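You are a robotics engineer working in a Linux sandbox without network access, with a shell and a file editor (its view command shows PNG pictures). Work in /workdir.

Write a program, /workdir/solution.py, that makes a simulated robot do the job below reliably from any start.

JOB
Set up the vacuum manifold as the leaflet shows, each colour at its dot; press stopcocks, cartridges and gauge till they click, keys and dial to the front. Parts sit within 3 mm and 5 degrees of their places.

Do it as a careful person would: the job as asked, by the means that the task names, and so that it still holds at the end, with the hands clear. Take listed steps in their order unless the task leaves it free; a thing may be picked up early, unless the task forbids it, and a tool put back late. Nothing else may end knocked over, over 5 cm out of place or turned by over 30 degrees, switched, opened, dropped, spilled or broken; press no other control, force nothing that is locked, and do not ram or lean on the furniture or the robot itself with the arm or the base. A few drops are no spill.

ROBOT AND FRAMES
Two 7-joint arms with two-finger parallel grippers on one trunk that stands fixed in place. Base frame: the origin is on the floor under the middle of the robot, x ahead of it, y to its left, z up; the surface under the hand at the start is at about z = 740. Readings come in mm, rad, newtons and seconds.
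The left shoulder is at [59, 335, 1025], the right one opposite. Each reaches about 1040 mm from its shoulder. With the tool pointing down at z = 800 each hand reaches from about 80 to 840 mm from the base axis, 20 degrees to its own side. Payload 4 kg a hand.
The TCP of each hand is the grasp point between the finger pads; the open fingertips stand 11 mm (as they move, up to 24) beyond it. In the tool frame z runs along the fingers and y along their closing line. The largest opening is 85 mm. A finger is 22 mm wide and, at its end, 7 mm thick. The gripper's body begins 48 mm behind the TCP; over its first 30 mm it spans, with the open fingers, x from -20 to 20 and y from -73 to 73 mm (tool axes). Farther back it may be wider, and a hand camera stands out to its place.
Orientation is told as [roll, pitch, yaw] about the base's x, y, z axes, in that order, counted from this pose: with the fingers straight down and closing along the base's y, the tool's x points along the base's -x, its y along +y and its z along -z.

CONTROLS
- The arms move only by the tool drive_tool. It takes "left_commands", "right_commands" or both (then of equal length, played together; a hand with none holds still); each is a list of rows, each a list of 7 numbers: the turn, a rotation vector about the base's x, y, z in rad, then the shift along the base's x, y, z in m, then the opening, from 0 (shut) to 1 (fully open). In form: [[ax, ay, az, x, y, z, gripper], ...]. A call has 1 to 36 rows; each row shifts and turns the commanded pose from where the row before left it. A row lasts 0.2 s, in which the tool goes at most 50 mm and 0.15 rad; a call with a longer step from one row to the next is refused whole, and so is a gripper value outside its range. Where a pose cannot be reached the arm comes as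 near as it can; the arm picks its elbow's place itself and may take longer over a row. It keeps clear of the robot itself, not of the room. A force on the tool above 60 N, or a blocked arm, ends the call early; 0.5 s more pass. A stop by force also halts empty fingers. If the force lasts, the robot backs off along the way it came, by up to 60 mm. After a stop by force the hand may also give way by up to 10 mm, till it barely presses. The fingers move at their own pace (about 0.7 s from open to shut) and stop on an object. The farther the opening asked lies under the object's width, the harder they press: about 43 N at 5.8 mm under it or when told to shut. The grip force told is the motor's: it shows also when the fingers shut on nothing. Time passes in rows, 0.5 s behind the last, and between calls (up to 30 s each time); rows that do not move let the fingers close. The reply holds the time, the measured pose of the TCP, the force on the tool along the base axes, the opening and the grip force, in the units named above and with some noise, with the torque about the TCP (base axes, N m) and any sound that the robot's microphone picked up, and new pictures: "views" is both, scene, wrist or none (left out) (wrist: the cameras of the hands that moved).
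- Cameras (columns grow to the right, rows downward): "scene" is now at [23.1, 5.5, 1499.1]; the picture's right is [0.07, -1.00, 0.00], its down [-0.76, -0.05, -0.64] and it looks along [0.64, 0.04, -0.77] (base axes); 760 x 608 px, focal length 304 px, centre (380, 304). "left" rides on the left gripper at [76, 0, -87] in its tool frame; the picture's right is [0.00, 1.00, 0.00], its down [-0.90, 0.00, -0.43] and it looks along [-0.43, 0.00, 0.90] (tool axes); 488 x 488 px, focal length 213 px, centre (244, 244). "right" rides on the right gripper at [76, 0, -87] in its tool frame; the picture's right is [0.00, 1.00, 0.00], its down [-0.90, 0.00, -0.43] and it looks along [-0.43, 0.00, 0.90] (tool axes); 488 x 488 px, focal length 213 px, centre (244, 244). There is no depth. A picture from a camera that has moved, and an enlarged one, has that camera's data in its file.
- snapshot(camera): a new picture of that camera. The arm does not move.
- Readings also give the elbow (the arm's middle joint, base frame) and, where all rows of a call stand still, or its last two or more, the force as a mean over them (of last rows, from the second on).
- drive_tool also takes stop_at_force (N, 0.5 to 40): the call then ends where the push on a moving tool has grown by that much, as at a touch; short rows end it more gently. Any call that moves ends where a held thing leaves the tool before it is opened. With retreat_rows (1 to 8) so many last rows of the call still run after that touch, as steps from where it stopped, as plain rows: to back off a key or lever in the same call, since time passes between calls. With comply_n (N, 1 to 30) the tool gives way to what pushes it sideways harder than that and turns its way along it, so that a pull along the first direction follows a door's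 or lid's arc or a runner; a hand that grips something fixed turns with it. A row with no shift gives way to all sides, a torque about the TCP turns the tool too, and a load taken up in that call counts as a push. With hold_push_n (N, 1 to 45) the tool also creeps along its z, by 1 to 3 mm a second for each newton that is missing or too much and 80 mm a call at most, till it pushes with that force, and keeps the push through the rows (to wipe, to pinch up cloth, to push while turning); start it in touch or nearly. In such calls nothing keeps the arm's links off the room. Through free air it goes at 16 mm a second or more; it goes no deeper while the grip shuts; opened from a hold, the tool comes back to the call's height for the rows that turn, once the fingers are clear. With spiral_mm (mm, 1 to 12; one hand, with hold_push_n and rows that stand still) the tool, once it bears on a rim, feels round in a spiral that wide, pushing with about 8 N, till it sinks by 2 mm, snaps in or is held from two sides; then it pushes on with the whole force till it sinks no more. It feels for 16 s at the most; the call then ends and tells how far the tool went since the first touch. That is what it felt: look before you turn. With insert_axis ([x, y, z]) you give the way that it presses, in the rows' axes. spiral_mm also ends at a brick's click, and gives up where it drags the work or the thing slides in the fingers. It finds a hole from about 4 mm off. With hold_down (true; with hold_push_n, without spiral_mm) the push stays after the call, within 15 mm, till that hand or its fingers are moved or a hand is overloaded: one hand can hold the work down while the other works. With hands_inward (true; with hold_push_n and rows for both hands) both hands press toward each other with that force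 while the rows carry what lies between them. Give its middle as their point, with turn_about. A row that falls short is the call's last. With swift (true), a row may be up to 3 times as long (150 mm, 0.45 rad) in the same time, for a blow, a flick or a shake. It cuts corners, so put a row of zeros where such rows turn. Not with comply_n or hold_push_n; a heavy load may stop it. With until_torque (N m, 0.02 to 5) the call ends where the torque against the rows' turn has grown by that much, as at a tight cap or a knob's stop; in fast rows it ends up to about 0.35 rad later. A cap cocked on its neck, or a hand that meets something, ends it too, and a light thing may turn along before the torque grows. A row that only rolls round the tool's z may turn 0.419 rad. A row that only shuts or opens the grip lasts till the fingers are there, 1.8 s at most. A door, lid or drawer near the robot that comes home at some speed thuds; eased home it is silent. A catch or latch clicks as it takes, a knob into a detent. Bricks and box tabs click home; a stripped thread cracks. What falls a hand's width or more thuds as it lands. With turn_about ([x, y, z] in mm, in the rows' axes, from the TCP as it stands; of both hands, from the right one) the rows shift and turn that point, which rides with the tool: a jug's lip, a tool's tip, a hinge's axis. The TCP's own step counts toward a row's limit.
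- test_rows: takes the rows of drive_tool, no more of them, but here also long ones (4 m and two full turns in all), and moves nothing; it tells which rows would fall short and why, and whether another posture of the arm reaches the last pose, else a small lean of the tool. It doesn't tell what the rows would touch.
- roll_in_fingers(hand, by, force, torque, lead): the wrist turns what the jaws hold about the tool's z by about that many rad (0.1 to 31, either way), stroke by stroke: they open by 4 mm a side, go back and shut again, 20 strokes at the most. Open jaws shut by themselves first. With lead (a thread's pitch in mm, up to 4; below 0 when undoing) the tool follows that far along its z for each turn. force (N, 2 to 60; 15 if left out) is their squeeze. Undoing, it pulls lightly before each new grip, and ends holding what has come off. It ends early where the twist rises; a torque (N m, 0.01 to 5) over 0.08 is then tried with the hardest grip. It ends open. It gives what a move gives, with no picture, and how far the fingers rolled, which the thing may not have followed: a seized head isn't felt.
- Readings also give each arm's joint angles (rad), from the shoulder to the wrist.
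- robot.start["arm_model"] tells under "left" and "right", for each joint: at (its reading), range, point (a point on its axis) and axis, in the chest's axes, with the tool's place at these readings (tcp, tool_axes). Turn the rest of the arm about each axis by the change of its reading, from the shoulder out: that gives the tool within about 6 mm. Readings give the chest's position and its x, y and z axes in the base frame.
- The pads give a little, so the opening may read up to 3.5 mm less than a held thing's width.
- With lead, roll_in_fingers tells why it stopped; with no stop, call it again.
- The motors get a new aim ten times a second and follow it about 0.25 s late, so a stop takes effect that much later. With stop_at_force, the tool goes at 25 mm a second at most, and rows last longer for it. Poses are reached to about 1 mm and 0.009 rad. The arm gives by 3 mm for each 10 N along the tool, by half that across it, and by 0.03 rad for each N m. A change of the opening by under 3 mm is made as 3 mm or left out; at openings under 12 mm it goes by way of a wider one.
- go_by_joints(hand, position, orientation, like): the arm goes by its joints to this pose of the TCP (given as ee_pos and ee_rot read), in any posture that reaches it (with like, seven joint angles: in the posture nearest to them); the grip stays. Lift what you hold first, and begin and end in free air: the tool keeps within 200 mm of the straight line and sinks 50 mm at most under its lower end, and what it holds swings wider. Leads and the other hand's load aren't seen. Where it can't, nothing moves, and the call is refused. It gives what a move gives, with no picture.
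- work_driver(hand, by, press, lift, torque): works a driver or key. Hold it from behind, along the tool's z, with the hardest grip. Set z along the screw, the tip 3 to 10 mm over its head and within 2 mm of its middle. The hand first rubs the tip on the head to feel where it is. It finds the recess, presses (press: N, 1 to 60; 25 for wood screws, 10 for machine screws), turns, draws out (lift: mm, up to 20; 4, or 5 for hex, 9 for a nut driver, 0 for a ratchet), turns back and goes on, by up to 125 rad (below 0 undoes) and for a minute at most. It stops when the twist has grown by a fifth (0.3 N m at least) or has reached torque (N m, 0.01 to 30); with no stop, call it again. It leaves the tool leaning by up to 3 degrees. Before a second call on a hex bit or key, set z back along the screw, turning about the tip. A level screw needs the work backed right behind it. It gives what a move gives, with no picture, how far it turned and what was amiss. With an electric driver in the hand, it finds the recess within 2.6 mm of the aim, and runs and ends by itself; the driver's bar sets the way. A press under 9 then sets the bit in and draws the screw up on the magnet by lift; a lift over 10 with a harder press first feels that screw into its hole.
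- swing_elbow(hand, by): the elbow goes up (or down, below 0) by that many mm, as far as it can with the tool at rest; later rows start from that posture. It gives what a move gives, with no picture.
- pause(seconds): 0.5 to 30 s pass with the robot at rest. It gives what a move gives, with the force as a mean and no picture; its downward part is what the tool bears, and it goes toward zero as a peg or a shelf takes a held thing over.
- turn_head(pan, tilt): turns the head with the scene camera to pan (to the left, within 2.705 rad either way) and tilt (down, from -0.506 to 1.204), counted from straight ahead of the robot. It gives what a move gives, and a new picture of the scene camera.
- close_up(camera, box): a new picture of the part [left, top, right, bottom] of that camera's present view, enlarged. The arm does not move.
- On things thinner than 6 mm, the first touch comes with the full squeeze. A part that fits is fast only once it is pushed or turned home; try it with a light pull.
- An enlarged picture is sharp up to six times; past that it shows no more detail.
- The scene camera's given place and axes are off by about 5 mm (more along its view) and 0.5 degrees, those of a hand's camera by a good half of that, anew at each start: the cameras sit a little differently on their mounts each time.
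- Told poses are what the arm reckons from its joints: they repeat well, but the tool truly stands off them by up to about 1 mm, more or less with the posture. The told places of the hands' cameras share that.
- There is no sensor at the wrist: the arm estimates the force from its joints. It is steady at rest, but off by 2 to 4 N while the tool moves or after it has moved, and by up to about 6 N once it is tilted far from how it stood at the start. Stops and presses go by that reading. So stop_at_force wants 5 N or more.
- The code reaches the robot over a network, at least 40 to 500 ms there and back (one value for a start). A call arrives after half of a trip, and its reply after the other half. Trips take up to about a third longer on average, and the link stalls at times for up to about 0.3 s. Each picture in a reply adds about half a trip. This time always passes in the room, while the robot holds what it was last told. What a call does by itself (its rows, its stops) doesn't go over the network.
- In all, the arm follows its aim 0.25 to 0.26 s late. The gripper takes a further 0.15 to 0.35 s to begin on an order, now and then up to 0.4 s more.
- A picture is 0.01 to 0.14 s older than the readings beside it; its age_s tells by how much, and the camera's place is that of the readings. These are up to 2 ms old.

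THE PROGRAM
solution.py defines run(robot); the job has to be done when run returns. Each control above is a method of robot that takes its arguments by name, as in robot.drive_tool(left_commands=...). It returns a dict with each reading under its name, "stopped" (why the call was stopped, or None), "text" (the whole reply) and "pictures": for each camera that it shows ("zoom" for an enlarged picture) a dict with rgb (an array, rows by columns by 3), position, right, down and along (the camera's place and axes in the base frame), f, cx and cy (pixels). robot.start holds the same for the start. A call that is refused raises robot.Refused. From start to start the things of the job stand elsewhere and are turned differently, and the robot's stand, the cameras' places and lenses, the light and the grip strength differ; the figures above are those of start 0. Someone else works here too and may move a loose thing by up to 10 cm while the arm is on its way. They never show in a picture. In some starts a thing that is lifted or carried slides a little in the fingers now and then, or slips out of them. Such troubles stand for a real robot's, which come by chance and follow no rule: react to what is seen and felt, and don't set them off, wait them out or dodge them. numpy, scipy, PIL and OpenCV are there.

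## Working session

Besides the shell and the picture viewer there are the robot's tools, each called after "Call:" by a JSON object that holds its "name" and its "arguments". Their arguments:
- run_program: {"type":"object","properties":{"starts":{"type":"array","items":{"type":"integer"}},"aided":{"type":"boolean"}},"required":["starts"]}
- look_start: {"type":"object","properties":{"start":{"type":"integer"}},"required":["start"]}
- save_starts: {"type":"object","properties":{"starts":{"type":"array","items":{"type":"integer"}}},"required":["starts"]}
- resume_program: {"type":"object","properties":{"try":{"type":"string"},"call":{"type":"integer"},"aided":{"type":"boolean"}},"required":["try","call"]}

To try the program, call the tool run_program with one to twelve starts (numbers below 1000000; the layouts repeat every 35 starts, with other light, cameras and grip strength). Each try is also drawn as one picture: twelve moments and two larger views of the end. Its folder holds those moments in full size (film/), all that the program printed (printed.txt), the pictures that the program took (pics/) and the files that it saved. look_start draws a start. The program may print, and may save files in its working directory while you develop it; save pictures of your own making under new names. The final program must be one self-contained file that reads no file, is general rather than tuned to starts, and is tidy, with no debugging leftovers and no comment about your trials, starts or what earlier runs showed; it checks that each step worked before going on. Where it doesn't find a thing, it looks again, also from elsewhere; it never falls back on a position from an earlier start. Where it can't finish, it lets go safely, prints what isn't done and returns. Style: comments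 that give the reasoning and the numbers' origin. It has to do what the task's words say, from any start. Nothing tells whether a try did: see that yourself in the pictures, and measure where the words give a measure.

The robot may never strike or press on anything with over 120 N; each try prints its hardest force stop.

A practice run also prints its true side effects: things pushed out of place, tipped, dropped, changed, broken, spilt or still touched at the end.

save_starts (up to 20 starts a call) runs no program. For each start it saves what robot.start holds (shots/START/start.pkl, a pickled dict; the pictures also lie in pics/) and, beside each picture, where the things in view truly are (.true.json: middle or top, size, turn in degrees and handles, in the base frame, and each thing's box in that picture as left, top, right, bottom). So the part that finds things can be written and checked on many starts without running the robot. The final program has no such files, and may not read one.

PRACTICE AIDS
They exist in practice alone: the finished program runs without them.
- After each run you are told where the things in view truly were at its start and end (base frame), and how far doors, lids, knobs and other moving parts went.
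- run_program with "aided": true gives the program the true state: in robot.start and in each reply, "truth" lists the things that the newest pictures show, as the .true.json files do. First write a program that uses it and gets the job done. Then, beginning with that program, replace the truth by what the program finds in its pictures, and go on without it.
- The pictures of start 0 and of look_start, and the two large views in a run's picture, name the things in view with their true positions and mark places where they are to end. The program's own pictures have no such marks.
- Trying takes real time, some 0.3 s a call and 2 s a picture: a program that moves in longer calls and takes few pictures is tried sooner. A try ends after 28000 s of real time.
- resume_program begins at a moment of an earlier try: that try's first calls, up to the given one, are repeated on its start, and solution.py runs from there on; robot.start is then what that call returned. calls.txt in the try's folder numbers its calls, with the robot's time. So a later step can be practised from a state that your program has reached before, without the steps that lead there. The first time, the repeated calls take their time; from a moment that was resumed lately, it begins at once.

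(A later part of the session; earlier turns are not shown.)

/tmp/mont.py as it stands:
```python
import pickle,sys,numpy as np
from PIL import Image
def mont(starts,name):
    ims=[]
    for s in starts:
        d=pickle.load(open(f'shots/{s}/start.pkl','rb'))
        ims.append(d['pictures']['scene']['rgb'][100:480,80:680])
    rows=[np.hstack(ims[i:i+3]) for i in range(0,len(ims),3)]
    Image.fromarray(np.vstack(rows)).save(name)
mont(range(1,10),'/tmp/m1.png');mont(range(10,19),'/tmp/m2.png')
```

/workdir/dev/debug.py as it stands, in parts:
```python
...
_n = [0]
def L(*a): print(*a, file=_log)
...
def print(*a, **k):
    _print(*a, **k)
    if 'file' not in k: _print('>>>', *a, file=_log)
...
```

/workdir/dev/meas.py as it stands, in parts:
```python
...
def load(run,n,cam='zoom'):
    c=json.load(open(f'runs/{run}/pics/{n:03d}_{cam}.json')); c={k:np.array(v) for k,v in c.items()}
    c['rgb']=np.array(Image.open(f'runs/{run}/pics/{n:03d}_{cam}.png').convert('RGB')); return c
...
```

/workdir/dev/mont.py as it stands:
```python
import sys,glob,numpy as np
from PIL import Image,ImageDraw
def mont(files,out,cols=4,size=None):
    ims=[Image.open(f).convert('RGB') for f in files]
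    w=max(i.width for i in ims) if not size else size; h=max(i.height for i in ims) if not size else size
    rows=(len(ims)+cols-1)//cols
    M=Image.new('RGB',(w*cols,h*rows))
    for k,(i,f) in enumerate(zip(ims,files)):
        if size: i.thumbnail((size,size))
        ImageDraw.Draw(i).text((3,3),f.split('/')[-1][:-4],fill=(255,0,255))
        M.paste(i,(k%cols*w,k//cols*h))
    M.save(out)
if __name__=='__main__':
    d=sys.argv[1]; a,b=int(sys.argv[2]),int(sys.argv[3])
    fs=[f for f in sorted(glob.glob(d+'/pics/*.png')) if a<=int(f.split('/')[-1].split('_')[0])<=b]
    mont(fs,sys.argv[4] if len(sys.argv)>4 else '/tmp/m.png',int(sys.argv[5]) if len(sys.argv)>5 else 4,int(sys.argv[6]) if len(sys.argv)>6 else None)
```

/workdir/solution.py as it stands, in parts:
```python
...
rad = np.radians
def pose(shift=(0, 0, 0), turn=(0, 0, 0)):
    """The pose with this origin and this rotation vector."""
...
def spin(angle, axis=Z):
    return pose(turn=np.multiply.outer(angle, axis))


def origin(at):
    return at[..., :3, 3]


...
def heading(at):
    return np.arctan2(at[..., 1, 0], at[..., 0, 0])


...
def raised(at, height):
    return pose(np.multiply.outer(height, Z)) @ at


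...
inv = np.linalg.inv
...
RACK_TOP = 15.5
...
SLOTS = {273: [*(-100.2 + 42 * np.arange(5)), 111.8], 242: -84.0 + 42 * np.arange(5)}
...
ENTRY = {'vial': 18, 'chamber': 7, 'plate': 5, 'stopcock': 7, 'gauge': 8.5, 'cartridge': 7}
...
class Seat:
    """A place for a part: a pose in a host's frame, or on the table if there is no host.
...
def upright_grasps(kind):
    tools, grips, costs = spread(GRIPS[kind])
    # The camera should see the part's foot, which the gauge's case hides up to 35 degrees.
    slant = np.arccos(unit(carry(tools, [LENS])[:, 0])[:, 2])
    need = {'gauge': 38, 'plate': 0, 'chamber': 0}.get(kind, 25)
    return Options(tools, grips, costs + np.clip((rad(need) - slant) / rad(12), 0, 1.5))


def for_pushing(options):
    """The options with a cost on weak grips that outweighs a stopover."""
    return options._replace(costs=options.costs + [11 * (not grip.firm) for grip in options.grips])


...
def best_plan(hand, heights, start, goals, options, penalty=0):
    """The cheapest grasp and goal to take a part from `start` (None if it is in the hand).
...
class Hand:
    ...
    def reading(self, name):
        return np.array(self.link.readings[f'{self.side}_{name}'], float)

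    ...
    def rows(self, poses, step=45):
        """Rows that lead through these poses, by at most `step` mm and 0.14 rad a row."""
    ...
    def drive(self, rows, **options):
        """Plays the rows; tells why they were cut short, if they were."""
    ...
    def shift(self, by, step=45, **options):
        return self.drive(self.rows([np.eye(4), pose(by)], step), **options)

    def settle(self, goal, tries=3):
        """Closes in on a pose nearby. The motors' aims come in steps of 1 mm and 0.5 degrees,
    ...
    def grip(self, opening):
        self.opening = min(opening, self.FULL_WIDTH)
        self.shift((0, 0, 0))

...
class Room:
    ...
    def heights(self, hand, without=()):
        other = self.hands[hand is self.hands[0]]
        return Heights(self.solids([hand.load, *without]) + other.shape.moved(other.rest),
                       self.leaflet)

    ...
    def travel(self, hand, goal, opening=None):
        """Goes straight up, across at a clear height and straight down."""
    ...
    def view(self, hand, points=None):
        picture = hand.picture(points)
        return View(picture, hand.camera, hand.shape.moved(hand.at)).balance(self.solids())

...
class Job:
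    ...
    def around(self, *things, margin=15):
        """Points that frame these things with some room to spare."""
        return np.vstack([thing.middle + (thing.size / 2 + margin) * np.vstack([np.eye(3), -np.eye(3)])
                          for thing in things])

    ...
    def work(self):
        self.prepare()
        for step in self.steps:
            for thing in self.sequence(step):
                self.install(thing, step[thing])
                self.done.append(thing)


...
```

```bash
cd /workdir; cat src/g_job.py; cat dev/debug.py dev/lib.py
```

```text
# ----------------------------------------------------------------------- job

ATTEMPTS = 9        # for each part


class Job:
    def __init__(self, robot):
        self.link = Link(robot)
        self.room = room = Room(self.link)
        # The leaflet's steps 2 to 7. Step 1 only shows the base, which stays where it stands.
        self.steps = [
            {t: Seat(room.base, pose((STATION[t.colour], 0, 21)), turns=24) for t in room.vials},
            {room.chamber: Seat(room.base, pose((0, 0, 14)), turns=2)},
            {room.plate: Seat(room.chamber, pose((0, 0, 65)))},
            {t: Seat(room.plate, pose((STATION[t.colour], 0, 19)), clicks=True) for t in room.stopcocks},
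            {room.gauge: Seat(room.plate, pose((GAUGE_STATION, 0, 19.5)), clicks=True)},
            {t: Seat(host, pose((0, 0, 25)), turns=24, clicks=True)
             for t, host in zip(room.cartridges, room.stopcocks)}]
        self.clicked, self.done = set(), []

    def prepare(self):
        room = self.room
        for hand in room.hands:
            hand.unwind()
        for hand in room.hands:
            hand.drive(hand.rows(between(hand.shoulder, hand.at, hand.rest)))
            hand.raise_elbow()
        self.link('turn_head', pan=0.14, tilt=0.9)      # to the middle of the work area
        if not any(room.calibrate() for _ in range(3)):
            raise Trouble('the cameras do not agree on where the base is')
        room.survey()

    # ---- choosing

    def choose(self, thing, seats, penalty=0, anew=False, start=None):
        """The best plan to take a part to one of these seats: from where it is, or as it is held;
        or else `anew` from a stopover, which is at `start` if that is known."""
        room = self.room
        hands, options = room.hands, upright_grasps(thing.kind)
        if not anew and (hand := room.holder(thing)):
            hands, options = [hand], Options(inv(hand.hold)[None], [hand.style], np.zeros(1))
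        elif not anew:
            start, options = thing.at, grasps(thing)
        if seats[0].clicks:
            options = for_pushing(options)
        goals = seats[0].poses if len(seats) == 1 else np.array([seat.at for seat in seats])
        return min((best_plan(hand, room.heights(hand, [thing]), start, goals, options, penalty)
                    for hand in hands), key=lambda plan: plan.cost)

    def stopovers(self, thing, seat):
        """Places to set a part down and take it anew, and what the second leg would cost."""
        room = self.room
        if thing.home:
            slots = {t.home for t in room.things if t.kind == thing.kind
                     and (t is thing or t.host is not t.home.host)}
            seats = [Seat(slot.host, slot.local @ spin(a)) for slot in slots for a in circle(12)]
        else:
            # Between the things that stand on it there is sure to be table.
            hull = cv2.convexHull(room.solids().corners()[..., :2].reshape(-1, 2).astype(np.float32))
            spots = [p for p in grid(origin(room.base.at), 400, 50)
                     if cv2.pointPolygonTest(hull, tuple(p[:2]), True) > thing.size / 4]
            poses = (pose(spots)[:, None] @ spin(circle(1 if thing.kind in ROUND else 8))).reshape(-1, 4, 4)
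            heights = room.heights(room.hands[0], [thing])
            seats = [Seat(None, at) for at in
                     poses[heights.lift(carry(poses, thing.shape.skin(15)), 25) < 1]]
        tools, _, costs = for_pushing(upright_grasps(thing.kind))
        starts = np.array([s.at for s in seats]).reshape(-1, 1, 4, 4)
        onward = np.min([(costs + strain(h.shoulder, starts @ tools)
                          + strain(h.shoulder, seat.poses[:, None] @ tools).min(0)).min(1)
                         for h in room.hands], 0)
        return seats, onward

    def plan(self, thing, seat, doubt=0):
        """A plan and the seat that it leads to: the part's own, or else a stopover.
        `doubt` adds to the cost of going straight there."""
        direct = self.choose(thing, [seat])
        direct = direct._replace(cost=direct.cost + doubt)
        seats, onward = self.stopovers(thing, seat) if direct.cost > 9 else ([], None)
        for _ in range(8 * (len(seats) > 1)):
            relay = self.choose(thing, seats, onward + 3)
            if relay.cost >= direct.cost:
                break
            # The second leg's cost was a guess that left crowding out.
            stop = seats[relay.goal]
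            extra = self.choose(thing, [seat], anew=True, start=stop.at).cost - onward[relay.goal]
            if extra < 4 and relay.cost + extra < direct.cost:
                return relay, stop
            onward[[norm(origin(s.at) - origin(stop.at)) < 1 for s in seats]] += max(extra, 1)
        if np.isinf(direct.cost):
            raise Trouble(f'there is no way to take the {thing.name}')
        return direct, seat

    def sequence(self, step):
        """The order in which the parts of a step get least in each other's way."""
        def effort(thing):
            cost = self.choose(thing, [step[thing]]).cost
            return cost if cost < 9 else min(cost, 7 + self.choose(thing, [step[thing]], anew=True).cost, 50)

        @lru_cache
        def best(todo):
            options = []
            for thing in todo:
                cost, before, thing.at = effort(thing), thing.at, step[thing].at
                later, order = best(tuple(t for t in todo if t is not thing))
                thing.at = before
                options.append((cost + later, [thing] + order))
            return min(options, key=lambda option: option[0], default=(0, []))

        return best(tuple(step))[1]

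    # ---- taking

    def pick(self, thing, seat):
        """Takes the part up, in a way that suits this seat."""
        room = self.room
        plan, _ = self.plan(thing, seat)
        self.glance(plan.hand, thing, thing.at @ plan.grasp, plan.grip.widths[1])
        plan, _ = self.plan(thing, seat)
        hand, heights, (shut, open_) = plan.hand, room.heights(plan.hand), plan.grip.widths
        tool = thing.at @ plan.grasp
        above = heights.lift(carry(tool, np.vstack(hand_skin(shut, open_))), 8) + 12
        room.travel(hand, raised(tool, above), open_)
        # A last look, from where the arm's own error is nearly that of the grasp.
        view = room.view(hand, self.around(thing))
        if view.shows(thing) and not room.track(view, thing, 6):
            raise Trouble(f'the {thing.name} is not where it was')
        tool = thing.at @ plan.grasp
        hand.settle(raised(tool, above))
        if hand.shift((origin(tool) - origin(hand.at)) * Z, 5, stop_at_force=10):
            hand.shift(above * Z)
            raise Trouble(f'the fingers met something over the {thing.name}')
        hand.settle(tool, tries=2)
        hand.grip(0)
        if abs(hand.width - shut + 0.3) > 2.5:
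            width = hand.width
            hand.grip(max(width + 5, open_))
            hand.shift(above * Z, 20)
            raise Trouble(f'the fingers shut to {width} mm, which is not the {thing.name}')
        # The fingers have centred the part and squared it; its height is still that of its seat.
        hold = inv(hand.at) @ thing.at
        squared = spin(rotvec(hand.at @ inv(thing.at @ plan.grasp))[2] * (not hand.rolls))
        thing.at = hand.at @ pose(-origin(hold @ plan.grasp)[1] * Y) @ hold @ squared
        view = room.view(hand, self.around(thing))
        if view.shows(thing):
            room.measure(view, thing, level(thing.at, 1, 4 if hand.rolls else 0.1))
        hand.take(thing, plan.grip)
        hand.shift((ENTRY[thing.kind] + 5) * Z, 6)

    def around(self, *things, margin=15):
        """Points that frame these things with some room to spare."""
        return np.vstack([thing.middle + (thing.size / 2 + margin) * np.vstack([np.eye(3), -np.eye(3)])
                          for thing in things])

    def glance(self, hand, thing, tool, opening=None):
        """Measures a thing, and checks on all else in view, with the hand already turned as it
        is in `tool`. If the thing is not there, it looks once more from elsewhere."""
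        room = self.room
        _, tool = room.viewpoint(hand, thing, attitude(tool)[None])
        for tool in (tool, None):
            if tool is None:
                room.look_at(thing, hand)
            else:
                room.travel(hand, tool, opening)
            view = room.view(hand)
            room.review(view)
            if room.missing():
                break
            if room.track(view, thing, 12):
                if thing.kind == 'stopcock':
                    room.find_key(view, thing)
                return
        else:
            thing.root.found = False
        raise Trouble('moved: ' + ', '.join(thing.name for thing in room.missing()))

    # ---- putting

    def sight(self, hand, seat):
        """Measures the seat from over it, where the camera's error is that which it had in
        measuring the part. Gives the view, if it showed the seat."""
        room, thing = self.room, hand.load
        mark = Thing('seat', rod(30, (0, 1), 'any'), at=raised(seat.at, ENTRY[thing.kind]))
        view = room.view(hand, self.around(thing, mark))
        if not seat.frame or thing is room.plate or room.track(view, seat.frame, 5):
            return view
        self.glance(hand, seat.frame, hand.at)

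    def approach(self, hand, seat, aside):
        """Brings the part over its seat, `aside` mm toward the seat's back."""
        room, thing = self.room, hand.load
        for _ in range(3):
            plan = self.choose(thing, [seat])
            if np.isinf(plan.cost):
                raise Trouble(f'the {thing.name} does not go to its place held like this')
            tool = pose(aside * seat.at[:3, 1]) @ seat.poses[plan.goal] @ plan.grasp
            if seat.frame and thing is room.plate:      # from above, it hides its seat
                self.glance(hand, seat.frame, tool)
            before = seat.at
            room.travel(hand, raised(tool, room.clear_height(hand, room.heights(hand), tool)))
            if self.sight(hand, seat) and norm(origin(seat.at) - origin(before)) < 8:
                return
        raise Trouble(f'the place of the {thing.name} keeps moving')

    def on_rim(self, hand, seat, aside=0):
        """The tool's pose when the part just touches its seat's mouth."""
        thing = hand.load
        offset = ENTRY[thing.kind] * Z * bool(seat.host) + aside * seat.at[:3, 1]
        return pose(offset) @ seat.nearest(thing.at) @ inv(hand.hold)

    def feel(self, hand, seat, aside):
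        """Sets the part on the rim beside its seat's mouth. That tells how far it has slid down
        in the fingers, which the camera sees poorly. Tells whether the rim was there."""
        tool = self.on_rim(hand, seat, aside)
        hand.settle(raised(tool, hand.at[2, 3] - tool[2, 3]), tries=2)
        hand.sink(tool[2, 3])
        slide = hand.at[2, 3] - tool[2, 3]
        met = -3 < slide < 15
        if met:
            # Nothing slides up by itself; a lower touch is the mouth's taper.
            hand.hold = inv(hand.at) @ raised(hand.at @ hand.hold, -max(slide, -1))
        return met

    def follow(self, hand, view):
        """Measures the part in the hand, whose height has been felt. It may also have slid
        sideways along the pads, or swung about their closing line; either is believed only
        where it fits clearly better. Tells whether the part sits about as was thought."""
        thing, closing = hand.load, hand.at[:3, 1]
        if not view.shows(thing):
            return True
        trials = [self.room.trial(view, thing, freedom(
            thing.at, [slide * np.cross(closing, Z), 0.3 * closing],
            [rad(swing) * closing, rad(2 * hand.rolls) * Z]), reach)
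            for slide, swing, reach in ((0.5, 0.3, 1.5), (4, 0.3, 6), (4, 5, 7))]
        best = max(share for share, _ in trials)
        if best < 0.55:
            return True
        at = next(at for share, at in trials if share > best - 0.1)
        change, hand.hold, thing.at = inv(thing.at) @ at, inv(hand.at) @ at, at
        return norm(origin(change)) < 3 and tilt(change) < rad(2)

    def line_up(self, hand, seat):
        """Brings the part to just over its seat's mouth, with its place in the hand made sure."""
        # 5.5 mm aside, a tip is 4 mm from both the mouth and the outside of the narrowest rim.
        for aside in (5.5, -5.5, 5.5):
            self.approach(hand, seat, aside)
            clicks, met = self.link.clicks, self.feel(hand, seat, aside)
            if self.link.clicks > clicks:
                return      # it was off by as much, and has gone in
            hand.shift(max(self.on_rim(hand, seat)[2, 3] - hand.at[2, 3] + 4, 4) * Z, 4)
            view = self.sight(hand, seat)
            if view and self.follow(hand, view) and met:
                return
        raise Trouble(f'the {hand.load.name} does not meet the rim of its place')

    def enter(self, hand, seat):
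        """Lowers the part into its seat, and feels round where it catches on the rim."""
        thing, firm, clicks = hand.load, hand.style.firm, self.link.clicks
        tool, entry = self.on_rim(hand, seat), ENTRY[thing.kind]
        rim = tool[2, 3]
        # A tip sticks up to 2 mm deep in a socket's tapered mouth; too deep, it is outside.
        least, most = (2.6, entry - PUSH_FITS[thing.kind] + 2.2) if seat.clicks else (entry - 1.7, entry + 3)

        def inside():
            return self.link.clicks > clicks or least < rim - hand.at[2, 3] < most

        # In a weak grip the part would swing if its tip were dragged over the rim, so it is set
        # down at one spot after another.
        for offset in grid(3 * Z, 3.3, 1.5):
            hand.settle(pose(offset) @ tool)
            free = hand.force
            hand.sink(rim - entry)
            if firm or hand.at[2, 3] < rim - 0.5:
                break
            hand.shift(3 * Z)
        if not inside():
            hand.wiggle(1.5 if firm else 2.5)
        if firm and not inside():
            hand.shift((0, 0, 0), hold_push_n=10, spiral_mm=4, insert_axis=[0, 0, -1])
            hand.unload(free)
            hand.sink(rim - entry)
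        if not inside():
            hand.shift((entry + 5) * Z, 4)
            raise Trouble(f'the {thing.name} does not go in')
        if seat.clicks and self.link.clicks == clicks:
            # The pads slip at about 30 N, and a part in a weak grip tips over much sooner.
            hand.press(free, 26 if firm else 12, rim - entry - 3)

    def place(self, hand, seat):
        """Puts the part in, pressed as hard as the grip allows, and lets go."""
        thing, clicks = hand.load, self.link.clicks
        if not seat.host:
            self.approach(hand, seat, 0)
            hand.sink(self.on_rim(hand, seat)[2, 3])
        else:
            self.line_up(hand, seat)
            if self.link.clicks == clicks:
                self.enter(hand, seat)
        if seat.clicks and self.link.clicks > clicks:
            self.clicked.add(thing)
        hand.load, thing.host, thing.at = None, seat.host, seat.nearest(thing.at)
        if thing.kind == 'chamber' and seat.host:
            thing.at = seat.at      # it is the same both ways round; the plate's seat is not
        hand.grip(hand.style.widths[1])
        hand.shift(max(self.room.clear_height(hand, self.room.heights(hand), hand.at), 10) * Z, 12)

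    def push_home(self, thing, seat):
        """Presses on the part's top with the fingertips till it clicks."""
        room = self.room
        plan = min((best_plan(hand, room.heights(hand, [thing]), None, seat.at[None], pokes(thing))
                    for hand in room.hands), key=lambda plan: plan.cost + plan.hand.resting)
        if np.isinf(plan.cost):
            raise Trouble(f'there is no way to press on the {thing.name}')
        hand = plan.hand
        room.travel(hand, raised(seat.at @ plan.grasp, 20), plan.grip.widths[0])
        if not room.track(room.view(hand, self.around(thing, margin=40)), seat.frame, 5):
            raise Trouble(f'the {seat.frame.name} is not where it was')
        tool = seat.at @ plan.grasp
        hand.settle(raised(tool, 12))
        free, clicks = hand.force, self.link.clicks
        hand.sink(tool[2, 3])
        if self.link.clicks == clicks:
            hand.press(free, 50, tool[2, 3] - 4)    # push fits take 45 N at the most
        hand.shift(20 * Z, 10)
        if self.link.clicks == clicks:
            raise Trouble(f'the {thing.name} does not click')
        self.clicked.add(thing)

    def check(self, thing, seat):
        """Measures how the part sits, if need be from a second side. Tells whether that is
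        within the job's 3 mm and 5 degrees; a part that isn't there at all is marked as lost."""
        room, error = self.room, None
        for twists in ((-60, 0, 60), (-100, 100)):
            hand = room.look_at(thing, twists=twists)
            view = room.view(hand, self.around(thing))
            if not room.track(view, seat.frame, 5):
                self.glance(hand, seat.frame, hand.at)
                continue
            loose = freedom(thing.at, [0.5 * X, 0.5 * Y, 3 * Z], rad([2 * X, 2 * Y, 5 * Z]))
            share, at = room.trial(view, thing, loose, reach=4)
            if share > SURE_EDGES:
                error = inv(seat.nearest(at)) @ at
                # The height shows poorly through glass; it has been felt, or told by the click.
                if (norm(origin(error) * (1, 1, 0.4)) < 3
                        and (tilt(error) if thing.kind in ROUND else norm(rotvec(error))) < rad(5)):
                    return True
        if error is None:
            thing.found, thing.host = False, None
            self.clicked.discard(thing)
        return False

    def install(self, thing, seat):
        room, misses = self.room, 0
        for _ in range(ATTEMPTS):
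            try:
                if room.missing():
                    room.survey()
                if thing.host is not seat.host:
                    if not room.holder(thing):
                        misses = 0
                        self.pick(thing, seat)
                    # After two misses the part is set down and taken anew, to get a better hold.
                    plan, bound = self.plan(thing, seat, doubt=50 * (misses > 1))
                    misses += 1
                    self.place(plan.hand, bound)
                if thing.host is seat.host:
                    if seat.clicks and thing not in self.clicked:
                        self.check(thing, seat)
                        if thing.found:
                            self.push_home(thing, seat)
                    if thing.found and self.check(thing, seat):
                        return
                    raise Trouble(f'the {thing.name} does not sit right')
            except Trouble as trouble:
                print(trouble)
        raise Trouble(f'gave up on the {thing.name}')

    def work(self):
        self.prepare()
        for step in self.steps:
            for thing in self.sequence(step):
                self.install(thing, step[thing])
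                self.done.append(thing)


def run(robot):
    job = Job(robot)
    try:
        job.work()
    except Trouble as trouble:
        print(trouble)
    job.room.park()


# ---- development hooks
import pickle, time, os, traceback
np.set_printoptions(precision=2, suppress=True, linewidth=220)
_log = open('log.txt', 'w', buffering=1)
_n = [0]
def L(*a): print(*a, file=_log)
_print = print
def print(*a, **k):
    _print(*a, **k)
    if 'file' not in k: _print('>>>', *a, file=_log)
_call = Link.__call__
_truth = []
def _true(t):
    if not _truth: return ''
    things = _truth[0].get('things', _truth[0]) if isinstance(_truth[0], dict) else _truth[0]
    for u in things:
        w = u['name'].split()
        if w[-1] == t.kind and (t.colour is None or w[0] == t.colour):
            e = t.middle - u['centre']
            return f"| err {e.round(1)} yaw {0 if t.kind in ROUND else np.degrees(wrapped(heading(t.at) - rad(u['yaw']))):.0f} tilt {np.degrees(tilt(t.at)):.0f}/{u['tilt']}"
    return ''
def _logged(self, control, **k):
    _n[0] += 1
    r = _call(self, control, **k)
    side = k.get('hand') or ('left' if 'left_commands' in k else 'right' if 'right_commands' in k else None)
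    if side:
        rows = np.array(k.get(side + '_commands', [[0] * 7]))
        extra = [l for l in r['text'].split('\n') if l and not l.startswith(('left', 'right', 'chest', 'head', 'clock'))]
        L(_n[0], f"t{r['clock']:.0f}", side[0], control[:5], len(rows), (rows[:, 3:6].sum(0) * 1000).round(1), 'at', r[side + '_ee_pos'], 'F', r[side + '_contact_force'], 'w', r[side + '_grip_width'], r[side + '_grip_force'], *( ['q', r[side + '_joint angles']] if len(rows) > 12 else []), *extra)
    else: L(_n[0], control, k)
    if 'truth' in r and r.get('pictures'): _truth[:] = [r['truth']]
    return r
Link.__call__ = _logged
_fit = fit
os.makedirs('ov', exist_ok=True)
_k = [0]
def fit(views, loose, others, spans, cameras=(), leads=()):
    before = {t: t.at for t in loose}
    q = _fit(views, loose, others, spans, cameras, leads)
    for t in loose:
        L('   fit', t.name, f'q{q[t]:.2f}', 'd', (origin(t.at) - origin(before[t])).round(1), np.degrees(rotvec(t.at @ inv(before[t]))).round(1), 'at', origin(t.at).round(1), np.degrees(heading(t.at)).round(1), _true(t))
    for c in cameras: L('   mount', origin(c.mount), np.degrees(rotvec(c.mount)))
    if len(views) == 1:
        v = views[0]
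        if not hasattr(v, 'canvas'): v.canvas = np.clip(v.rgb[..., ::-1], 0, 255).astype(np.uint8).copy(); v.number = _n[0]
        for t in loose:
            P = carry(t.at, edges(v, t, others, 3).points)
            for p in v.pixel(P): cv2.circle(v.canvas, tuple(np.round(p).astype(int).tolist()), 1, (255, 0, 255) if q[t] > SURE_EDGES else (0, 0, 255), -1)
        cv2.imwrite(f'ov/{v.number:03d}.jpg', v.canvas)
    return q
_vinit, _balance, _rinit = View.__init__, View.balance, Room.__init__
_room = []
def _ri(self, link): _rinit(self, link); _room.append(self)
def _vi(self, picture, camera, blind): _vinit(self, picture, camera, blind); self.picture = picture
def _bal(self, scene):
    _balance(self, scene)
    self.canvas = np.clip(self.rgb[..., ::-1], 0, 255).astype(np.uint8).copy(); self.number = _n[0]
    cv2.imwrite(f'ov/{self.number:03d}.jpg', self.canvas)
    room = _room[0]
    pickle.dump(dict(picture=dict(self.picture, rgb=cv2.imencode('.jpg', self.picture['rgb'], [cv2.IMWRITE_JPEG_QUALITY, 97, cv2.IMWRITE_JPEG_SAMPLING_FACTOR, cv2.IMWRITE_JPEG_SAMPLING_FACTOR_444])[1]), mount=self.camera.mount, gain=self.camera.gain, blind=self.blind.fields(),
                     things=[(t.at if t.found else None, room.things.index(t.host) if t.host else None) for t in room.things], tools=[h.at for h in room.hands]), open(f'ov/{self.number:03d}.pkl', 'wb'))
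    return self
View.__init__, View.balance, Room.__init__ = _vi, _bal, _ri
_search = search
def search(view, labels, thing, stances, places, step):
    s, at = _search(view, labels, thing, stances, places, step)
    L('   search', thing.name, len(places), f'{s:.2f}', origin(at).round(1))
    return s, at
def _wrap(cls, name):
    f = getattr(cls, name)
    def g(self, *a, **k):
        L(f'== {name}', *[x.name if isinstance(x, Thing) else x.side for x in a if isinstance(x, (Thing, Hand))], f'cpu{time.process_time():.0f}')
        r = f(self, *a, **k)
        if name == 'check': L('   check', r)
        if name == 'plan': L('   plan', r[0].hand.side, f'cost {r[0].cost:.1f} width {r[0].grip.widths} lean {np.degrees(tilt(r[0].grasp @ DOWN)):.0f}', 'direct' if r[1] is a[1] else 'relay')
        return r
    setattr(cls, name, g)
for _c, _names in ((Job, 'install pick plan approach feel enter push_home check'), (Hand, 'press wiggle'), (Room, 'survey calibrate')):
    for _name in _names.split(): _wrap(_c, _name)
_on_rim = Job.on_rim
def _rim(self, hand, seat, aside=0):
    t = _on_rim(self, hand, seat, aside); L('   rim', origin(t).round(1)); return t
Job.on_rim = _rim
_run = run
def run(robot):
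    try: _run(robot)
    except Exception: print(traceback.format_exc())
import sys,glob
sys.path.insert(0,'/workdir/dev')
for f in sorted(glob.glob('/workdir/src/*.py')): exec(compile(open(f).read(),f,'exec'))
from PIL import Image
np.set_printoptions(precision=2,suppress=True,linewidth=200)
def toolpose(r,h): return pose(r[h+'_ee_pos'],Rotation.from_euler('xyz',r[h+'_ee_rot']).as_rotvec())@spin(np.pi,Y)
def handshape(r,h): w=r[h+'_grip_width']; return (fingers_shape(w)+wrist_shape(w)).moved(toolpose(r,h))
LAB=RGB.copy(); LAB[PAINT['glass']]=(0,255,255); LAB[PAINT['grey']]=(150,150,200); LAB[PAINT['any']]=(255,0,255); LAB[PAINT['white']]=255; LAB[PAINT['black']]=0
def drawn(view,things,scale=1,others=None):
    im=cv2.resize(np.clip(view.rgb,0,255).astype(np.uint8),None,fx=scale,fy=scale,interpolation=cv2.INTER_CUBIC)
    for t in things:
        if not t.known: continue
        rest=union([view.blind]+[u.placed for u in things if u is not t and u.known])
        P=carry(t.at,edges(view,t,rest,3).points)
        for p in view.pixel(P): cv2.circle(im,tuple(np.round((p+.5)*scale-.5).astype(int)),1,(255,0,255),-1)
    return im
def sheet(ims,cols,out='/tmp/m.png'):
    h=max(i.shape[0] for i in ims); w=max(i.shape[1] for i in ims); M=np.zeros((h*-(-len(ims)//cols),w*cols,3),np.uint8)
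    for k,i in enumerate(ims): M[k//cols*h:k//cols*h+i.shape[0],k%cols*w:k%cols*w+i.shape[1]]=i
    Image.fromarray(M).save(out)
def saved(run,n):
    "the view and the room as they were at call n of a run"
    import pickle
    d=pickle.load(open(glob.glob(f'/workdir/runs/{run}*/ov/{n:03d}.pkl')[0],'rb'))
    class Rb: Refused=Exception; start=pickle.load(open('/workdir/shots/0/start.pkl','rb'))
    room=Room(Link(Rb)); cam=Camera(3,.3); cam.mount,cam.gain=d['mount'],d['gain']
    for t,(at,h) in zip(room.things,d['things']): t.found=at is not None and at[2,3]>0; t.at=np.eye(4) if at is None else at; t.host=None if h is None else room.things[h]
    room.tools=d['tools']; room.by={t.name:t for t in room.things}
    return View(dict(d['picture'],rgb=cv2.imdecode(d['picture']['rgb'],1)),cam,Shape(*d['blind'])).balance(room.solids()),room
```

```bash
cd /workdir; ls runs | tail -8; ls runs/025_start8 | head; cat dev/lg.sh dev/at.sh dev/ov.py; dev/lg.sh 025_start8 335 372
```

```text
022_start3
023_start17
023_start3
023_start4
023_start7
023_start8
023_start9
025_start8
calls.txt
film
film.png
log.txt
ov
pics
printed.txt
solution.py
#!/bin/bash
# lg.sh run from to : log between two call numbers
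awk -v a=$2 -v b=$3 '/^[0-9]+ /{n=$1} n>=a && n<=b' /workdir/runs/$1*/log.txt | grep -v "'camera': 'scene'" | sed -E "s/ q \[[^]]*\]//; s/\{'camera': //; s/  +/ /g; s/\[ /[/g; s/ \]/]/g; s/, /,/g; s/the commanded pose is now the measured one//" | cut -c1-170
#!/bin/bash
# at.sh run "pattern" : call numbers at which the pattern occurs in the log
awk -v p="$2" '/^[0-9]+ /{n=$1} $0 ~ p {print n": "$0}' /workdir/runs/$1*/log.txt | cut -c1-${3:-150}
import sys,glob
sys.path.insert(0,'/workdir/dev')
from mont import mont
import os
if os.path.exists("/tmp/m.png"): os.remove("/tmp/m.png")
d=glob.glob(f'/workdir/runs/{sys.argv[1]}*')[0]
fs=[(glob.glob(f'{d}/ov/{int(n):03d}.jpg')+glob.glob(f'{d}/pics/{int(n):03d}_*.png'))[0] for n in sys.argv[2:]]
mont(fs,'/tmp/m.png',min(4,len(fs)),488)
335 t636 r drive 1 [0.5 -0.7 -0.6] at [408.6,-28.8,820.5] F [0.0,-1.1,0.9] w 13.7 39.8
336 t639 r drive 13 [0. 0. -26.4] at [408.9,-28.7,806.3] F [0.3,-0.9,1.1] w 13.7 40.2 stopped in row 10 (right hand): the force on the tool changed by as much as was aske
 rim [407.6 -22.5 806.3]
337 t640 r drive 2 [0. 0. 4.] at [408.9,-28.8,809.9] F [1.2,-1.4,0.8] w 13.7 39.5
338 close_up 'right','box': [146,174,308,336]}
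 fit rack q0.73 d [0.3 0.2 0.] [0. 0. 0.1] at [428.1 -119.4 740.] -78.6 
 search rack 21 0.06 [425.8 -118.5 740.]
 fit blue stopcock q0.76 d [0.1 -1.3 0.] [0. -0.2 0.6] at [409.5 -28.8 759.1] -168.4 | err [0.5 0.1 -0.9] yaw 2 tilt 0/0
 fit blue stopcock q0.77 d [0.1 -1.3 0.] [0. -0.2 0.5] at [409.5 -28.8 759.1] -168.4 | err [0.5 0.1 -0.9] yaw 2 tilt 0/0
 fit blue stopcock q0.75 d [0.3 -1.3 0.] [0.1 -0.7 1.2] at [409.8 -28.7 759.1] -167.8 | err [0.5 0.1 -0.9] yaw 2 tilt 1/0
== enter right cpu73
 rim [407.9 -21. 806.3]
339 t641 r drive 1 [-1. 7.8 -0.6] at [408.3,-20.7,810.1] F [0.4,-1.0,0.8] w 13.7 40.3
340 t644 r drive 13 [0. 0. -22.8] at [408.1,-20.5,798.9] F [0.4,-0.6,2.3] w 13.7 39.7 stopped in row 10 (right hand): the force on the tool changed by as much as was aske
341 t645 r drive 1 [0. 0. 0.] at [408.2,-20.5,798.8] F [0.5,-0.5,2.0] w 21.6 0.0
342 t646 r drive 2 [0. 0. 20.9] at [408.2,-20.5,820.3] F [1.1,-0.8,0.2] w 21.6 0.1
== pick blue stopcock cpu73
== plan blue stopcock cpu73
 plan left cost 3.0 width (13.6,18.5) lean 0 direct
343 t650 r drive 15 [11.8 -309.5 179.7] at [419.6,-330.0,998.9] F [0.2,1.0,1.4] w 21.6 0.0
344 t655 l drive 25 [27.5 -576.3 -175.4] at [407.5,-17.0,824.4] F [-0.8,0.9,-0.5] w 18.5 0.0
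345 snapshot 'left'}
 fit blue stopcock q0.91 d [-1.4 1.7 0.] [0. 0. -1.1] at [407. -19.4 748.5] -169.7 | err [-0.9 1.5 -0.5] yaw 0 tilt 0/0
 fit blue stopcock q0.91 d [-0. -0. 0.] [0. 0. -0.] at [406.9 -19.4 748.5] -169.8 | err [-0.9 1.5 -0.5] yaw 0 tilt 0/0
 fit blue stopcock q0.91 d [-0. -0. 0.] [0. 0. -0.] at [406.9 -19.4 748.5] -169.8 | err [-0.9 1.5 -0.5] yaw 0 tilt 0/0
== plan blue stopcock cpu73
 plan left cost 3.0 width (13.6,18.5) lean 0 direct
346 t657 l drive 5 [-0.6 -2.4 -7.5] at [406.1,-18.7,816.3] F [0.8,1.2,-0.7] w 18.5 0.0
347 close_up 'left','box': [156,178,318,340]}
 fit blue stopcock q0.93 d [0.6 -0.4 0.] [0. 0. 0.3] at [407.6 -19.8 748.5] -169.5 | err [-0.4 1.1 -0.5] yaw 0 tilt 0/0
348 t658 l drive 1 [1.5 -1.1 0.6] at [408.2,-20.1,817.2] F [1.1,0.8,0.0] w 18.5 0.0
349 t659 l drive 1 [-0.6 0.3 -0.3] at [407.9,-19.3,817.1] F [-0.5,0.2,-0.8] w 18.5 0.1
350 t661 l drive 7 [0. 0. -32.1] at [407.7,-19.8,784.4] F [-0.1,2.5,-0.9] w 18.5 0.1
351 t663 l drive 1 [0. 0. 0.] at [407.8,-19.8,784.8] F [-0.1,2.6,-0.8] w 13.7 39.6
352 close_up 'left','box': [156,206,318,368]}
 fit blue stopcock q0.80 d [-0.8 0.2 0.] [0. -0. -0.3] at [407. -19.6 748.5] -169.8 | err [-0.9 1.4 -0.5] yaw 1 tilt 0/0
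353 t664 l drive 3 [0. 0. 12.] at [407.7,-19.5,797.2] F [0.7,0.7,-1.2] w 13.7 39.4
== plan blue stopcock cpu74
 plan left cost 3.0 width (13.6,18.5) lean 0 direct
== approach left cpu74
354 t668 l drive 15 [40.8 209. 112.3] at [448.9,189.8,909.6] F [0.2,0.4,-1.5] w 13.7 39.5
355 close_up 'left','box': [160,185,322,347]}
 fit plate q0.87 d [-1.1 -0.2 0.] [0. 0. 0.1] at [461.2 192.8 819.] 169.8 | err [-1.8 0.8 0.] yaw 1 tilt 0/0
== feel left cpu74
 rim [447.4 189.3 881.3]
356 t669 l drive 1 [-1.5 -0.5 0.] at [446.9,189.6,909.5] F [-0.3,0.3,-2.6] w 13.7 40.3
357 t672 l drive 16 [0. 0. -40.2] at [447.1,189.2,880.8] F [1.5,1.1,-0.8] w 13.7 40.1 stopped in row 13 (left hand): the force on the tool changed by as much as was asked
 rim [448.4 194.7 880.8]
358 t673 l drive 2 [0. 0. 4.] at [447.2,189.1,884.7] F [0.3,1.2,-2.9] w 13.7 39.7
359 close_up 'left','box': [160,191,322,353]}
 fit plate q0.84 d [0. -0.1 0.] [0. 0. 0.] at [461.3 192.7 819.] 169.8 | err [-1.7 0.7 0.] yaw 1 tilt 0/0
 fit blue stopcock q0.72 d [-0.6 -0.8 -0.] [0.1 -0. -0.1] at [445.9 188.6 848.9] 169.4 | err [-3.2 1.6 -0.1] yaw 19 tilt 0/0
 fit blue stopcock q0.74 d [-0.6 -0.8 -0.] [0. -0. -0.1] at [445.9 188.6 848.9] 169.4 | err [-3.2 1.6 -0.2] yaw 19 tilt 0/0
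 fit blue stopcock q0.74 d [-0.6 -0.9 -0.] [-0.2 0. 0.] at [445.9 188.5 848.9] 169.5 | err [-3.2 1.6 -0.2] yaw 20 tilt 0/0
== enter left cpu74
 rim [449. 195.5 880.8]
360 t675 l drive 1 [1.8 6.4 -0.9] at [448.7,195.5,883.7] F [0.1,0.6,-1.9] w 13.7 39.7
361 t677 l drive 12 [0. 0. -21.9] at [448.8,195.8,874.6] F [0.1,1.5,0.3] w 13.7 39.8 stopped in row 9 (left hand): the force on the tool changed by as much as was asked; 
== press cpu74
362 t678 l drive 2 [0. 0.1 -3.] at [449.1,195.7,874.6] F [-0.9,2.5,5.9] w 13.7 39.6
363 t679 l drive 2 [-0.3 0.3 -3.] at [448.9,195.8,874.5] F [-0.7,2.0,11.5] w 13.7 39.5
364 t680 l drive 2 [-0.2 0.2 -3.] at [449.0,195.9,874.4] F [-2.1,3.0,17.3] w 13.7 39.8
365 t681 l drive 2 [-0.4 0.3 -3.] at [448.9,196.1,873.2] F [-3.7,3.4,24.1] w 13.7 40.3 heard: snap
366 t682 l drive 2 [1.1 -0.7 10.6] at [449.0,196.1,873.2] F [0.1,1.2,0.1] w 13.7 40.0
367 t684 l drive 1 [0. 0. 0.] at [449.0,196.1,873.2] F [0.1,1.0,-0.3] w 18.1 0.0
368 t685 l drive 4 [0. 0. 36.2] at [448.8,196.1,909.1] F [-0.2,0.7,-2.7] w 18.1 0.2
== check blue stopcock cpu74
369 t690 l drive 19 [-0.2 4. 4.9] at [448.6,200.7,913.9] F [0.0,0.7,-1.8] w 18.1 0.2
370 close_up 'left','box': [160,150,322,312]}
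 fit plate q0.79 d [1.1 -0.3 0.] [0. 0. -0.1] at [462.4 192.4 819.] 169.7 | err [-0.6 0.4 0.] yaw 1 tilt 0/0
 search plate 21 0.29 [462.3 190.7 819.]
 fit plate q0.80 d [0.2 2. 0.] [0. 0. 1.5] at [462.5 192.7 819.] 169.8 | err [-0.5 0.7 0.] yaw 1 tilt 0/0
 fit blue stopcock q0.78 d [0.1 0. 0.8] [0.8 -0.3 -4.4] at [449. 195.2 838.8] 165.3 | err [-1.8 0.8 0.8] yaw 14 tilt 1/0
 check True
== install gauge cpu75
== pick gauge cpu75
== plan gauge cpu75
 plan right cost 0.8 width (16,24) lean 15 direct
371 t694 l drive 15 [-68.6 359.3 86.1] at [379.4,559.8,999.2] F [0.3,1.4,-1.7] w 18.1 0.1
372 t699 r drive 19 [30.6 101. -119.4] at [450.3,-229.3,878.8] F [0.8,-2.4,2.8] w 24.4 0.0
```

```bash
cd /workdir; python3 dev/ov.py 025_start8 349 352 359 370; ls runs/025_start8/ov | tr '\n' ' ' | cut -c1-1500
```

```text
011.jpg 011.pkl 013.jpg 013.pkl 015.jpg 015.pkl 017.jpg 017.pkl 020.jpg 020.pkl 022.jpg 022.pkl 024.jpg 024.pkl 031.jpg 031.pkl 033.jpg 033.pkl 035.jpg 035.pkl 041.jpg 041.pkl 044.jpg 044.pkl 048.jpg 048.pkl 056.jpg 056.pkl 059.jpg 059.pkl 062.jpg 062.pkl 067.jpg 067.pkl 071.jpg 071.pkl 075.jpg 075.pkl 085.jpg 085.pkl 089.jpg 089.pkl 092.jpg 092.pkl 097.jpg 097.pkl 100.jpg 100.pkl 104.jpg 104.pkl 112.jpg 112.pkl 115.jpg 115.pkl 117.jpg 117.pkl 124.jpg 124.pkl 127.jpg 127.pkl 131.jpg 131.pkl 137.jpg 137.pkl 139.jpg 139.pkl 142.jpg 142.pkl 148.jpg 148.pkl 151.jpg 151.pkl 155.jpg 155.pkl 161.jpg 161.pkl 163.jpg 163.pkl 165.jpg 165.pkl 168.jpg 168.pkl 171.jpg 171.pkl 176.jpg 176.pkl 182.jpg 182.pkl 184.jpg 184.pkl 186.jpg 186.pkl 193.jpg 193.pkl 197.jpg 197.pkl 199.jpg 199.pkl 204.jpg 204.pkl 211.jpg 211.pkl 213.jpg 213.pkl 215.jpg 215.pkl 221.jpg 221.pkl 224.jpg 224.pkl 229.jpg 229.pkl 243.jpg 243.pkl 245.jpg 245.pkl 247.jpg 247.pkl 251.jpg 251.pkl 254.jpg 254.pkl 257.jpg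 257.pkl 269.jpg 269.pkl 271.jpg 271.pkl 273.jpg 273.pkl 277.jpg 277.pkl 280.jpg 280.pkl 284.jpg 284.pkl 292.jpg 292.pkl 294.jpg 294.pkl 296.jpg 296.pkl 300.jpg 300.pkl 303.jpg 303.pkl 308.jpg 308.pkl 319.jpg 319.pkl 322.jpg 322.pkl 324.jpg 324.pkl 330.jpg 330.pkl 333.jpg 333.pkl 338.jpg 338.pkl 345.jpg 345.pkl 347.jpg 347.pkl 352.jpg 352.pkl 355.jpg 355.pkl 359.jpg 359.pkl 370.jpg 370.pkl 373.jpg 373.pkl 375.jpg 375.pkl 380.jpg 380.pkl 385.jpg 385.pkl 389.jpg 389.pkl 402.jpg 402.pkl 405.jpg 405.pkl 407.jpg 407.Traceback (most recent call last):
  File "/workdir/dev/ov.py", line 7, in <module>
    fs=[(glob.glob(f'{d}/ov/{int(n):03d}.jpg')+glob.glob(f'{d}/pics/{int(n):03d}_*.png'))[0] for n in sys.argv[2:]]
        ~~~~~~~~~~~~~~~~~~~~~~~~~~~~~~~~~~~~~~~~~~~~~~~~~~~~~~~~~~~~~~~~~~~~~~~~~~~~~~~~~^^^
IndexError: list index out of range
```

```bash
cd /workdir; python3 dev/ov.py 025_start8 347 352 355 359 370
```

```text
(no output)
```

View /tmp/m.png

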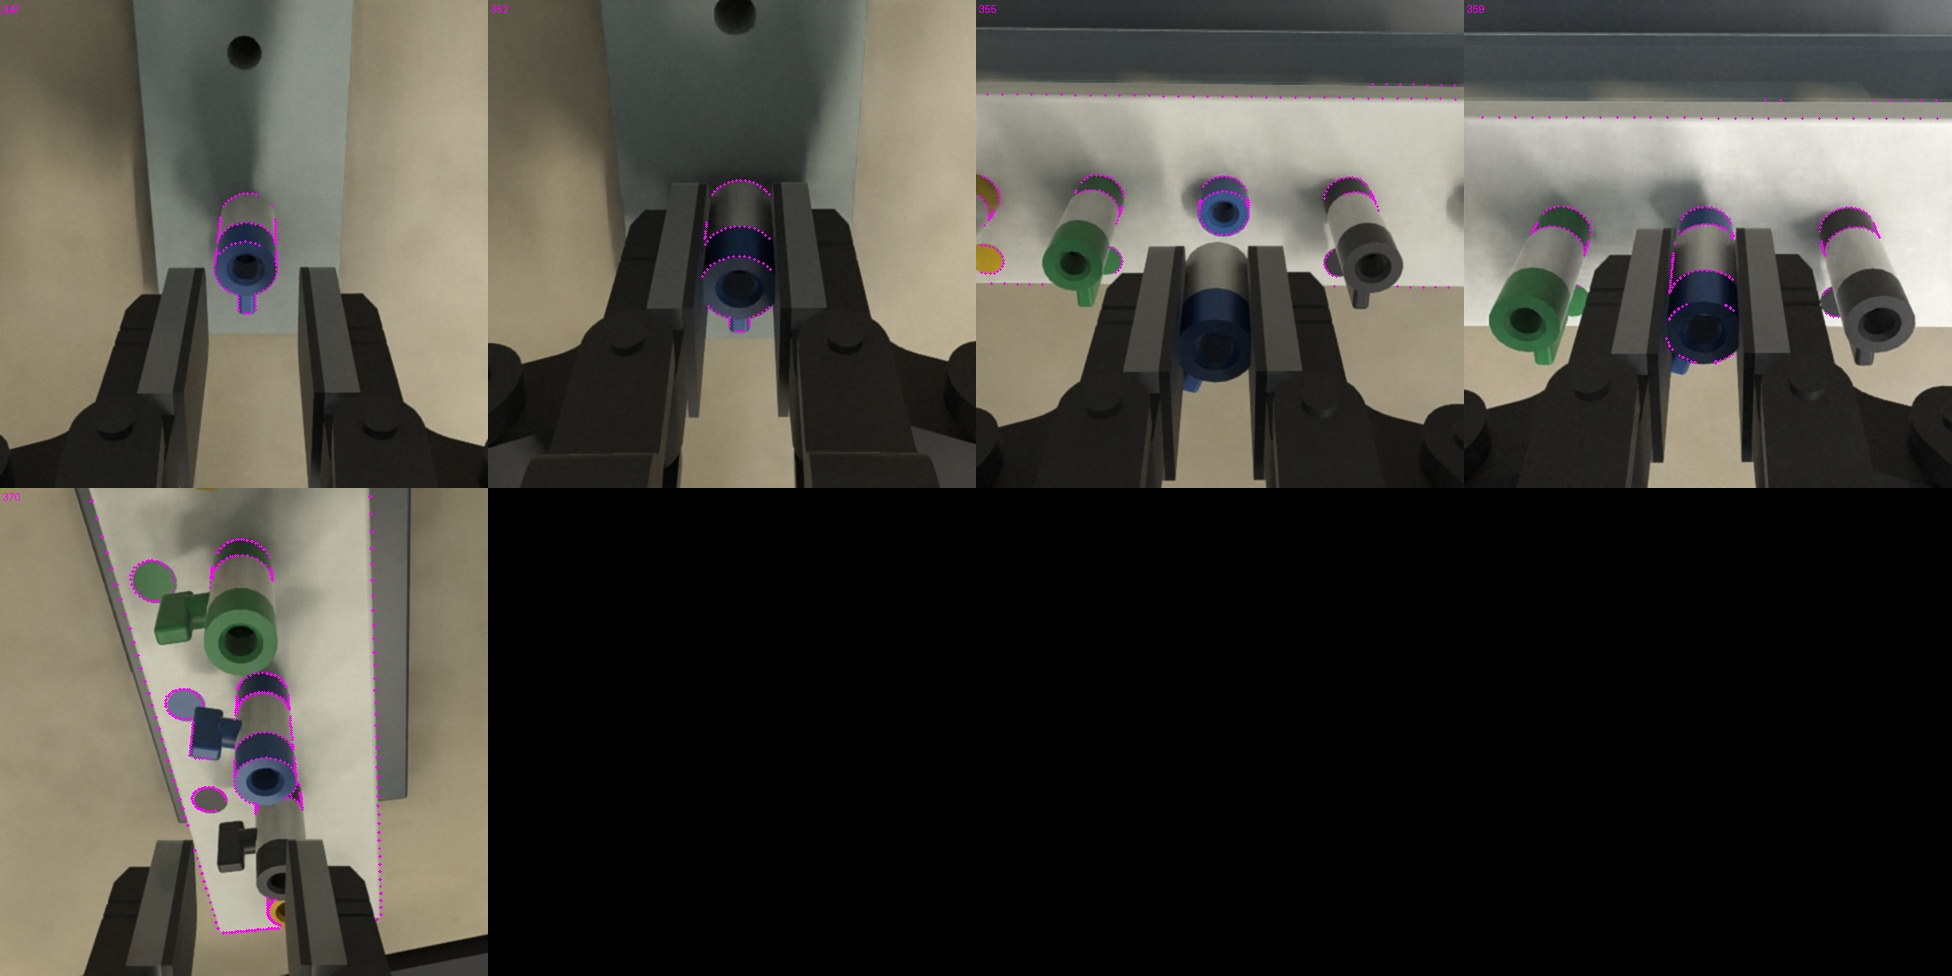

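```bash
cd /workdir; cat dev/build.sh; cat > dev/mkresume.py <<'EOF'
"""mkresume.py RUN CALL [snippet.py]: builds solution.py so that it goes on from that call with the room as it was last saved"""
import sys,glob,pickle,base64,subprocess,re
import numpy as np
run,call=sys.argv[1],int(sys.argv[2])
d=glob.glob(f'/workdir/runs/{run}')[0]
log=open(d+'/log.txt').read()
cam={int(m[1]):m[2] for m in re.finditer(r"^(\d+) \w+ \{'camera': '(\w+)'",log,re.M)}
files=sorted((int(f.split('/')[-1][:-4]),f) for f in glob.glob(d+'/ov/*.pkl'))
mounts={}; homes={}
for n,f in files:
    if n>call: break
    s=pickle.load(open(f,'rb')); mounts[cam[n]]=(s['mount'].tolist(),np.array(s['gain']).tolist()); things=s['things']
    for i,(at,h) in enumerate(things):
        if h in (3,4) and at is not None and things[h][0] is not None:
            local=np.linalg.inv(things[h][0])@at
            if i not in homes or n<45: homes[i]=(h,local.tolist())
state=dict(mounts=mounts,homes=homes,things=[(None if at is None else at.tolist(),h) for at,h in things])
snippet=open(sys.argv[3]).read() if len(sys.argv)>3 else 'job.work()'
body='\n'.join('        '+l for l in snippet.splitlines())
open('/tmp/resume_hook.py','w').write(open('/workdir/dev/debug.py').read()+f'''
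STATE={state!r}
def run(robot):
    try:
        _n[0]={call}
        robot.start['pictures']={{s: robot.snapshot(camera=s)['pictures'][s] for s in ('left','right')}}
        robot.start.update({{k: v for k, v in robot.pause(seconds=0.5).items() if k != 'pictures'}})
        job=Job(robot); room=job.room; by={{t.name:t for t in room.things}}
        for t,(at,h) in zip(room.things,STATE['things']):
            t.found=at is not None; t.at=np.eye(4) if at is None else np.array(at); t.host=None if h is None else room.things[h]
        for i,(h,local) in STATE['homes'].items():
            x=min(SLOTS[round(room.things[h].size)],key=lambda x:abs(x-local[0][3]))
            room.things[i].home=Seat(room.things[h],pose((x,0,RACK_TOP-ENTRY[room.things[i].kind])),turns=24)
        for c,name in ((room.camera,'scene'),(room.hands[0].camera,'left'),(room.hands[1].camera,'right')):
            c.mount,c.gain=map(np.array,STATE['mounts'][name])
        for h in room.hands: h.opening=round(h.width)
        seat_of={{t:s for step in job.steps for t,s in step.items()}}
        for t,s in seat_of.items():
            if t.host is s.host:
                job.done.append(t)
                if s.clicks: job.clicked.add(t)
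        job.prepare=lambda: None
{body}
    except Exception: print(traceback.format_exc())
''')
subprocess.run(['dev/build.sh','/tmp/resume_hook.py'],cwd='/workdir')
EOF
cat > /tmp/sn.py <<'EOF'
t=by['blue stopcock']; seat=seat_of[t]; hand=room.hands[0]
t.at=seat.at@spin(rad(-18))
plan=best_plan(hand,room.heights(hand,[t]),seat.at,seat.poses,for_pushing(upright_grasps('stopcock')))
L(plan.cost,plan.grip.widths)
tool=seat.at@spin(rad(-10))@plan.grasp
room.travel(hand,raised(tool,35),18.5)
room.view(hand,job.around(t))
hand.settle(raised(tool,35))
hand.shift((origin(tool)-origin(hand.at))*Z,5,stop_at_force=10)
hand.settle(tool); hand.grip(0)
room.view(hand,job.around(t))
for k in range(4):
    a=hand.at; goal=seat.at@spin(rad(4.5))@inv(seat.at)@a
    hand.drive(hand.rows([a,goal,goal,goal]))
    L('torque',hand.reading('ft_torque'),np.degrees(heading(hand.at)))
room.view(hand,job.around(t))
hand.grip(18.5); hand.shift(40*Z,12)
room.view(hand,job.around(t))
EOF
python3 dev/mkresume.py 025_start8 370 /tmp/sn.py; tail -30 solution.py | cut -c1-150
```

```text
#!/bin/bash
# usage: build.sh [extra files appended]
cd /workdir; cat src/*.py "$@" > solution.py; python3 -m py_compile solution.py && wc -l solution.py; rm -rf __pycache__
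1907 solution.py
            x=min(SLOTS[round(room.things[h].size)],key=lambda x:abs(x-local[0][3]))
            room.things[i].home=Seat(room.things[h],pose((x,0,RACK_TOP-ENTRY[room.things[i].kind])),turns=24)
        for c,name in ((room.camera,'scene'),(room.hands[0].camera,'left'),(room.hands[1].camera,'right')):
            c.mount,c.gain=map(np.array,STATE['mounts'][name])
        for h in room.hands: h.opening=round(h.width)
        seat_of={t:s for step in job.steps for t,s in step.items()}
        for t,s in seat_of.items():
            if t.host is s.host:
                job.done.append(t)
                if s.clicks: job.clicked.add(t)
        job.prepare=lambda: None
        t=by['blue stopcock']; seat=seat_of[t]; hand=room.hands[0]
        t.at=seat.at@spin(rad(-18))
        plan=best_plan(hand,room.heights(hand,[t]),seat.at,seat.poses,for_pushing(upright_grasps('stopcock')))
        L(plan.cost,plan.grip.widths)
        tool=seat.at@spin(rad(-10))@plan.grasp
        room.travel(hand,raised(tool,35),18.5)
        room.view(hand,job.around(t))
        hand.settle(raised(tool,35))
        hand.shift((origin(tool)-origin(hand.at))*Z,5,stop_at_force=10)
        hand.settle(tool); hand.grip(0)
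        room.view(hand,job.around(t))
        for k in range(4):
            a=hand.at; goal=seat.at@spin(rad(4.5))@inv(seat.at)@a
            hand.drive(hand.rows([a,goal,goal,goal]))
            L('torque',hand.reading('ft_torque'),np.degrees(heading(hand.at)))
        room.view(hand,job.around(t))
        hand.grip(18.5); hand.shift(40*Z,12)
        room.view(hand,job.around(t))
    except Exception: print(traceback.format_exc())
```

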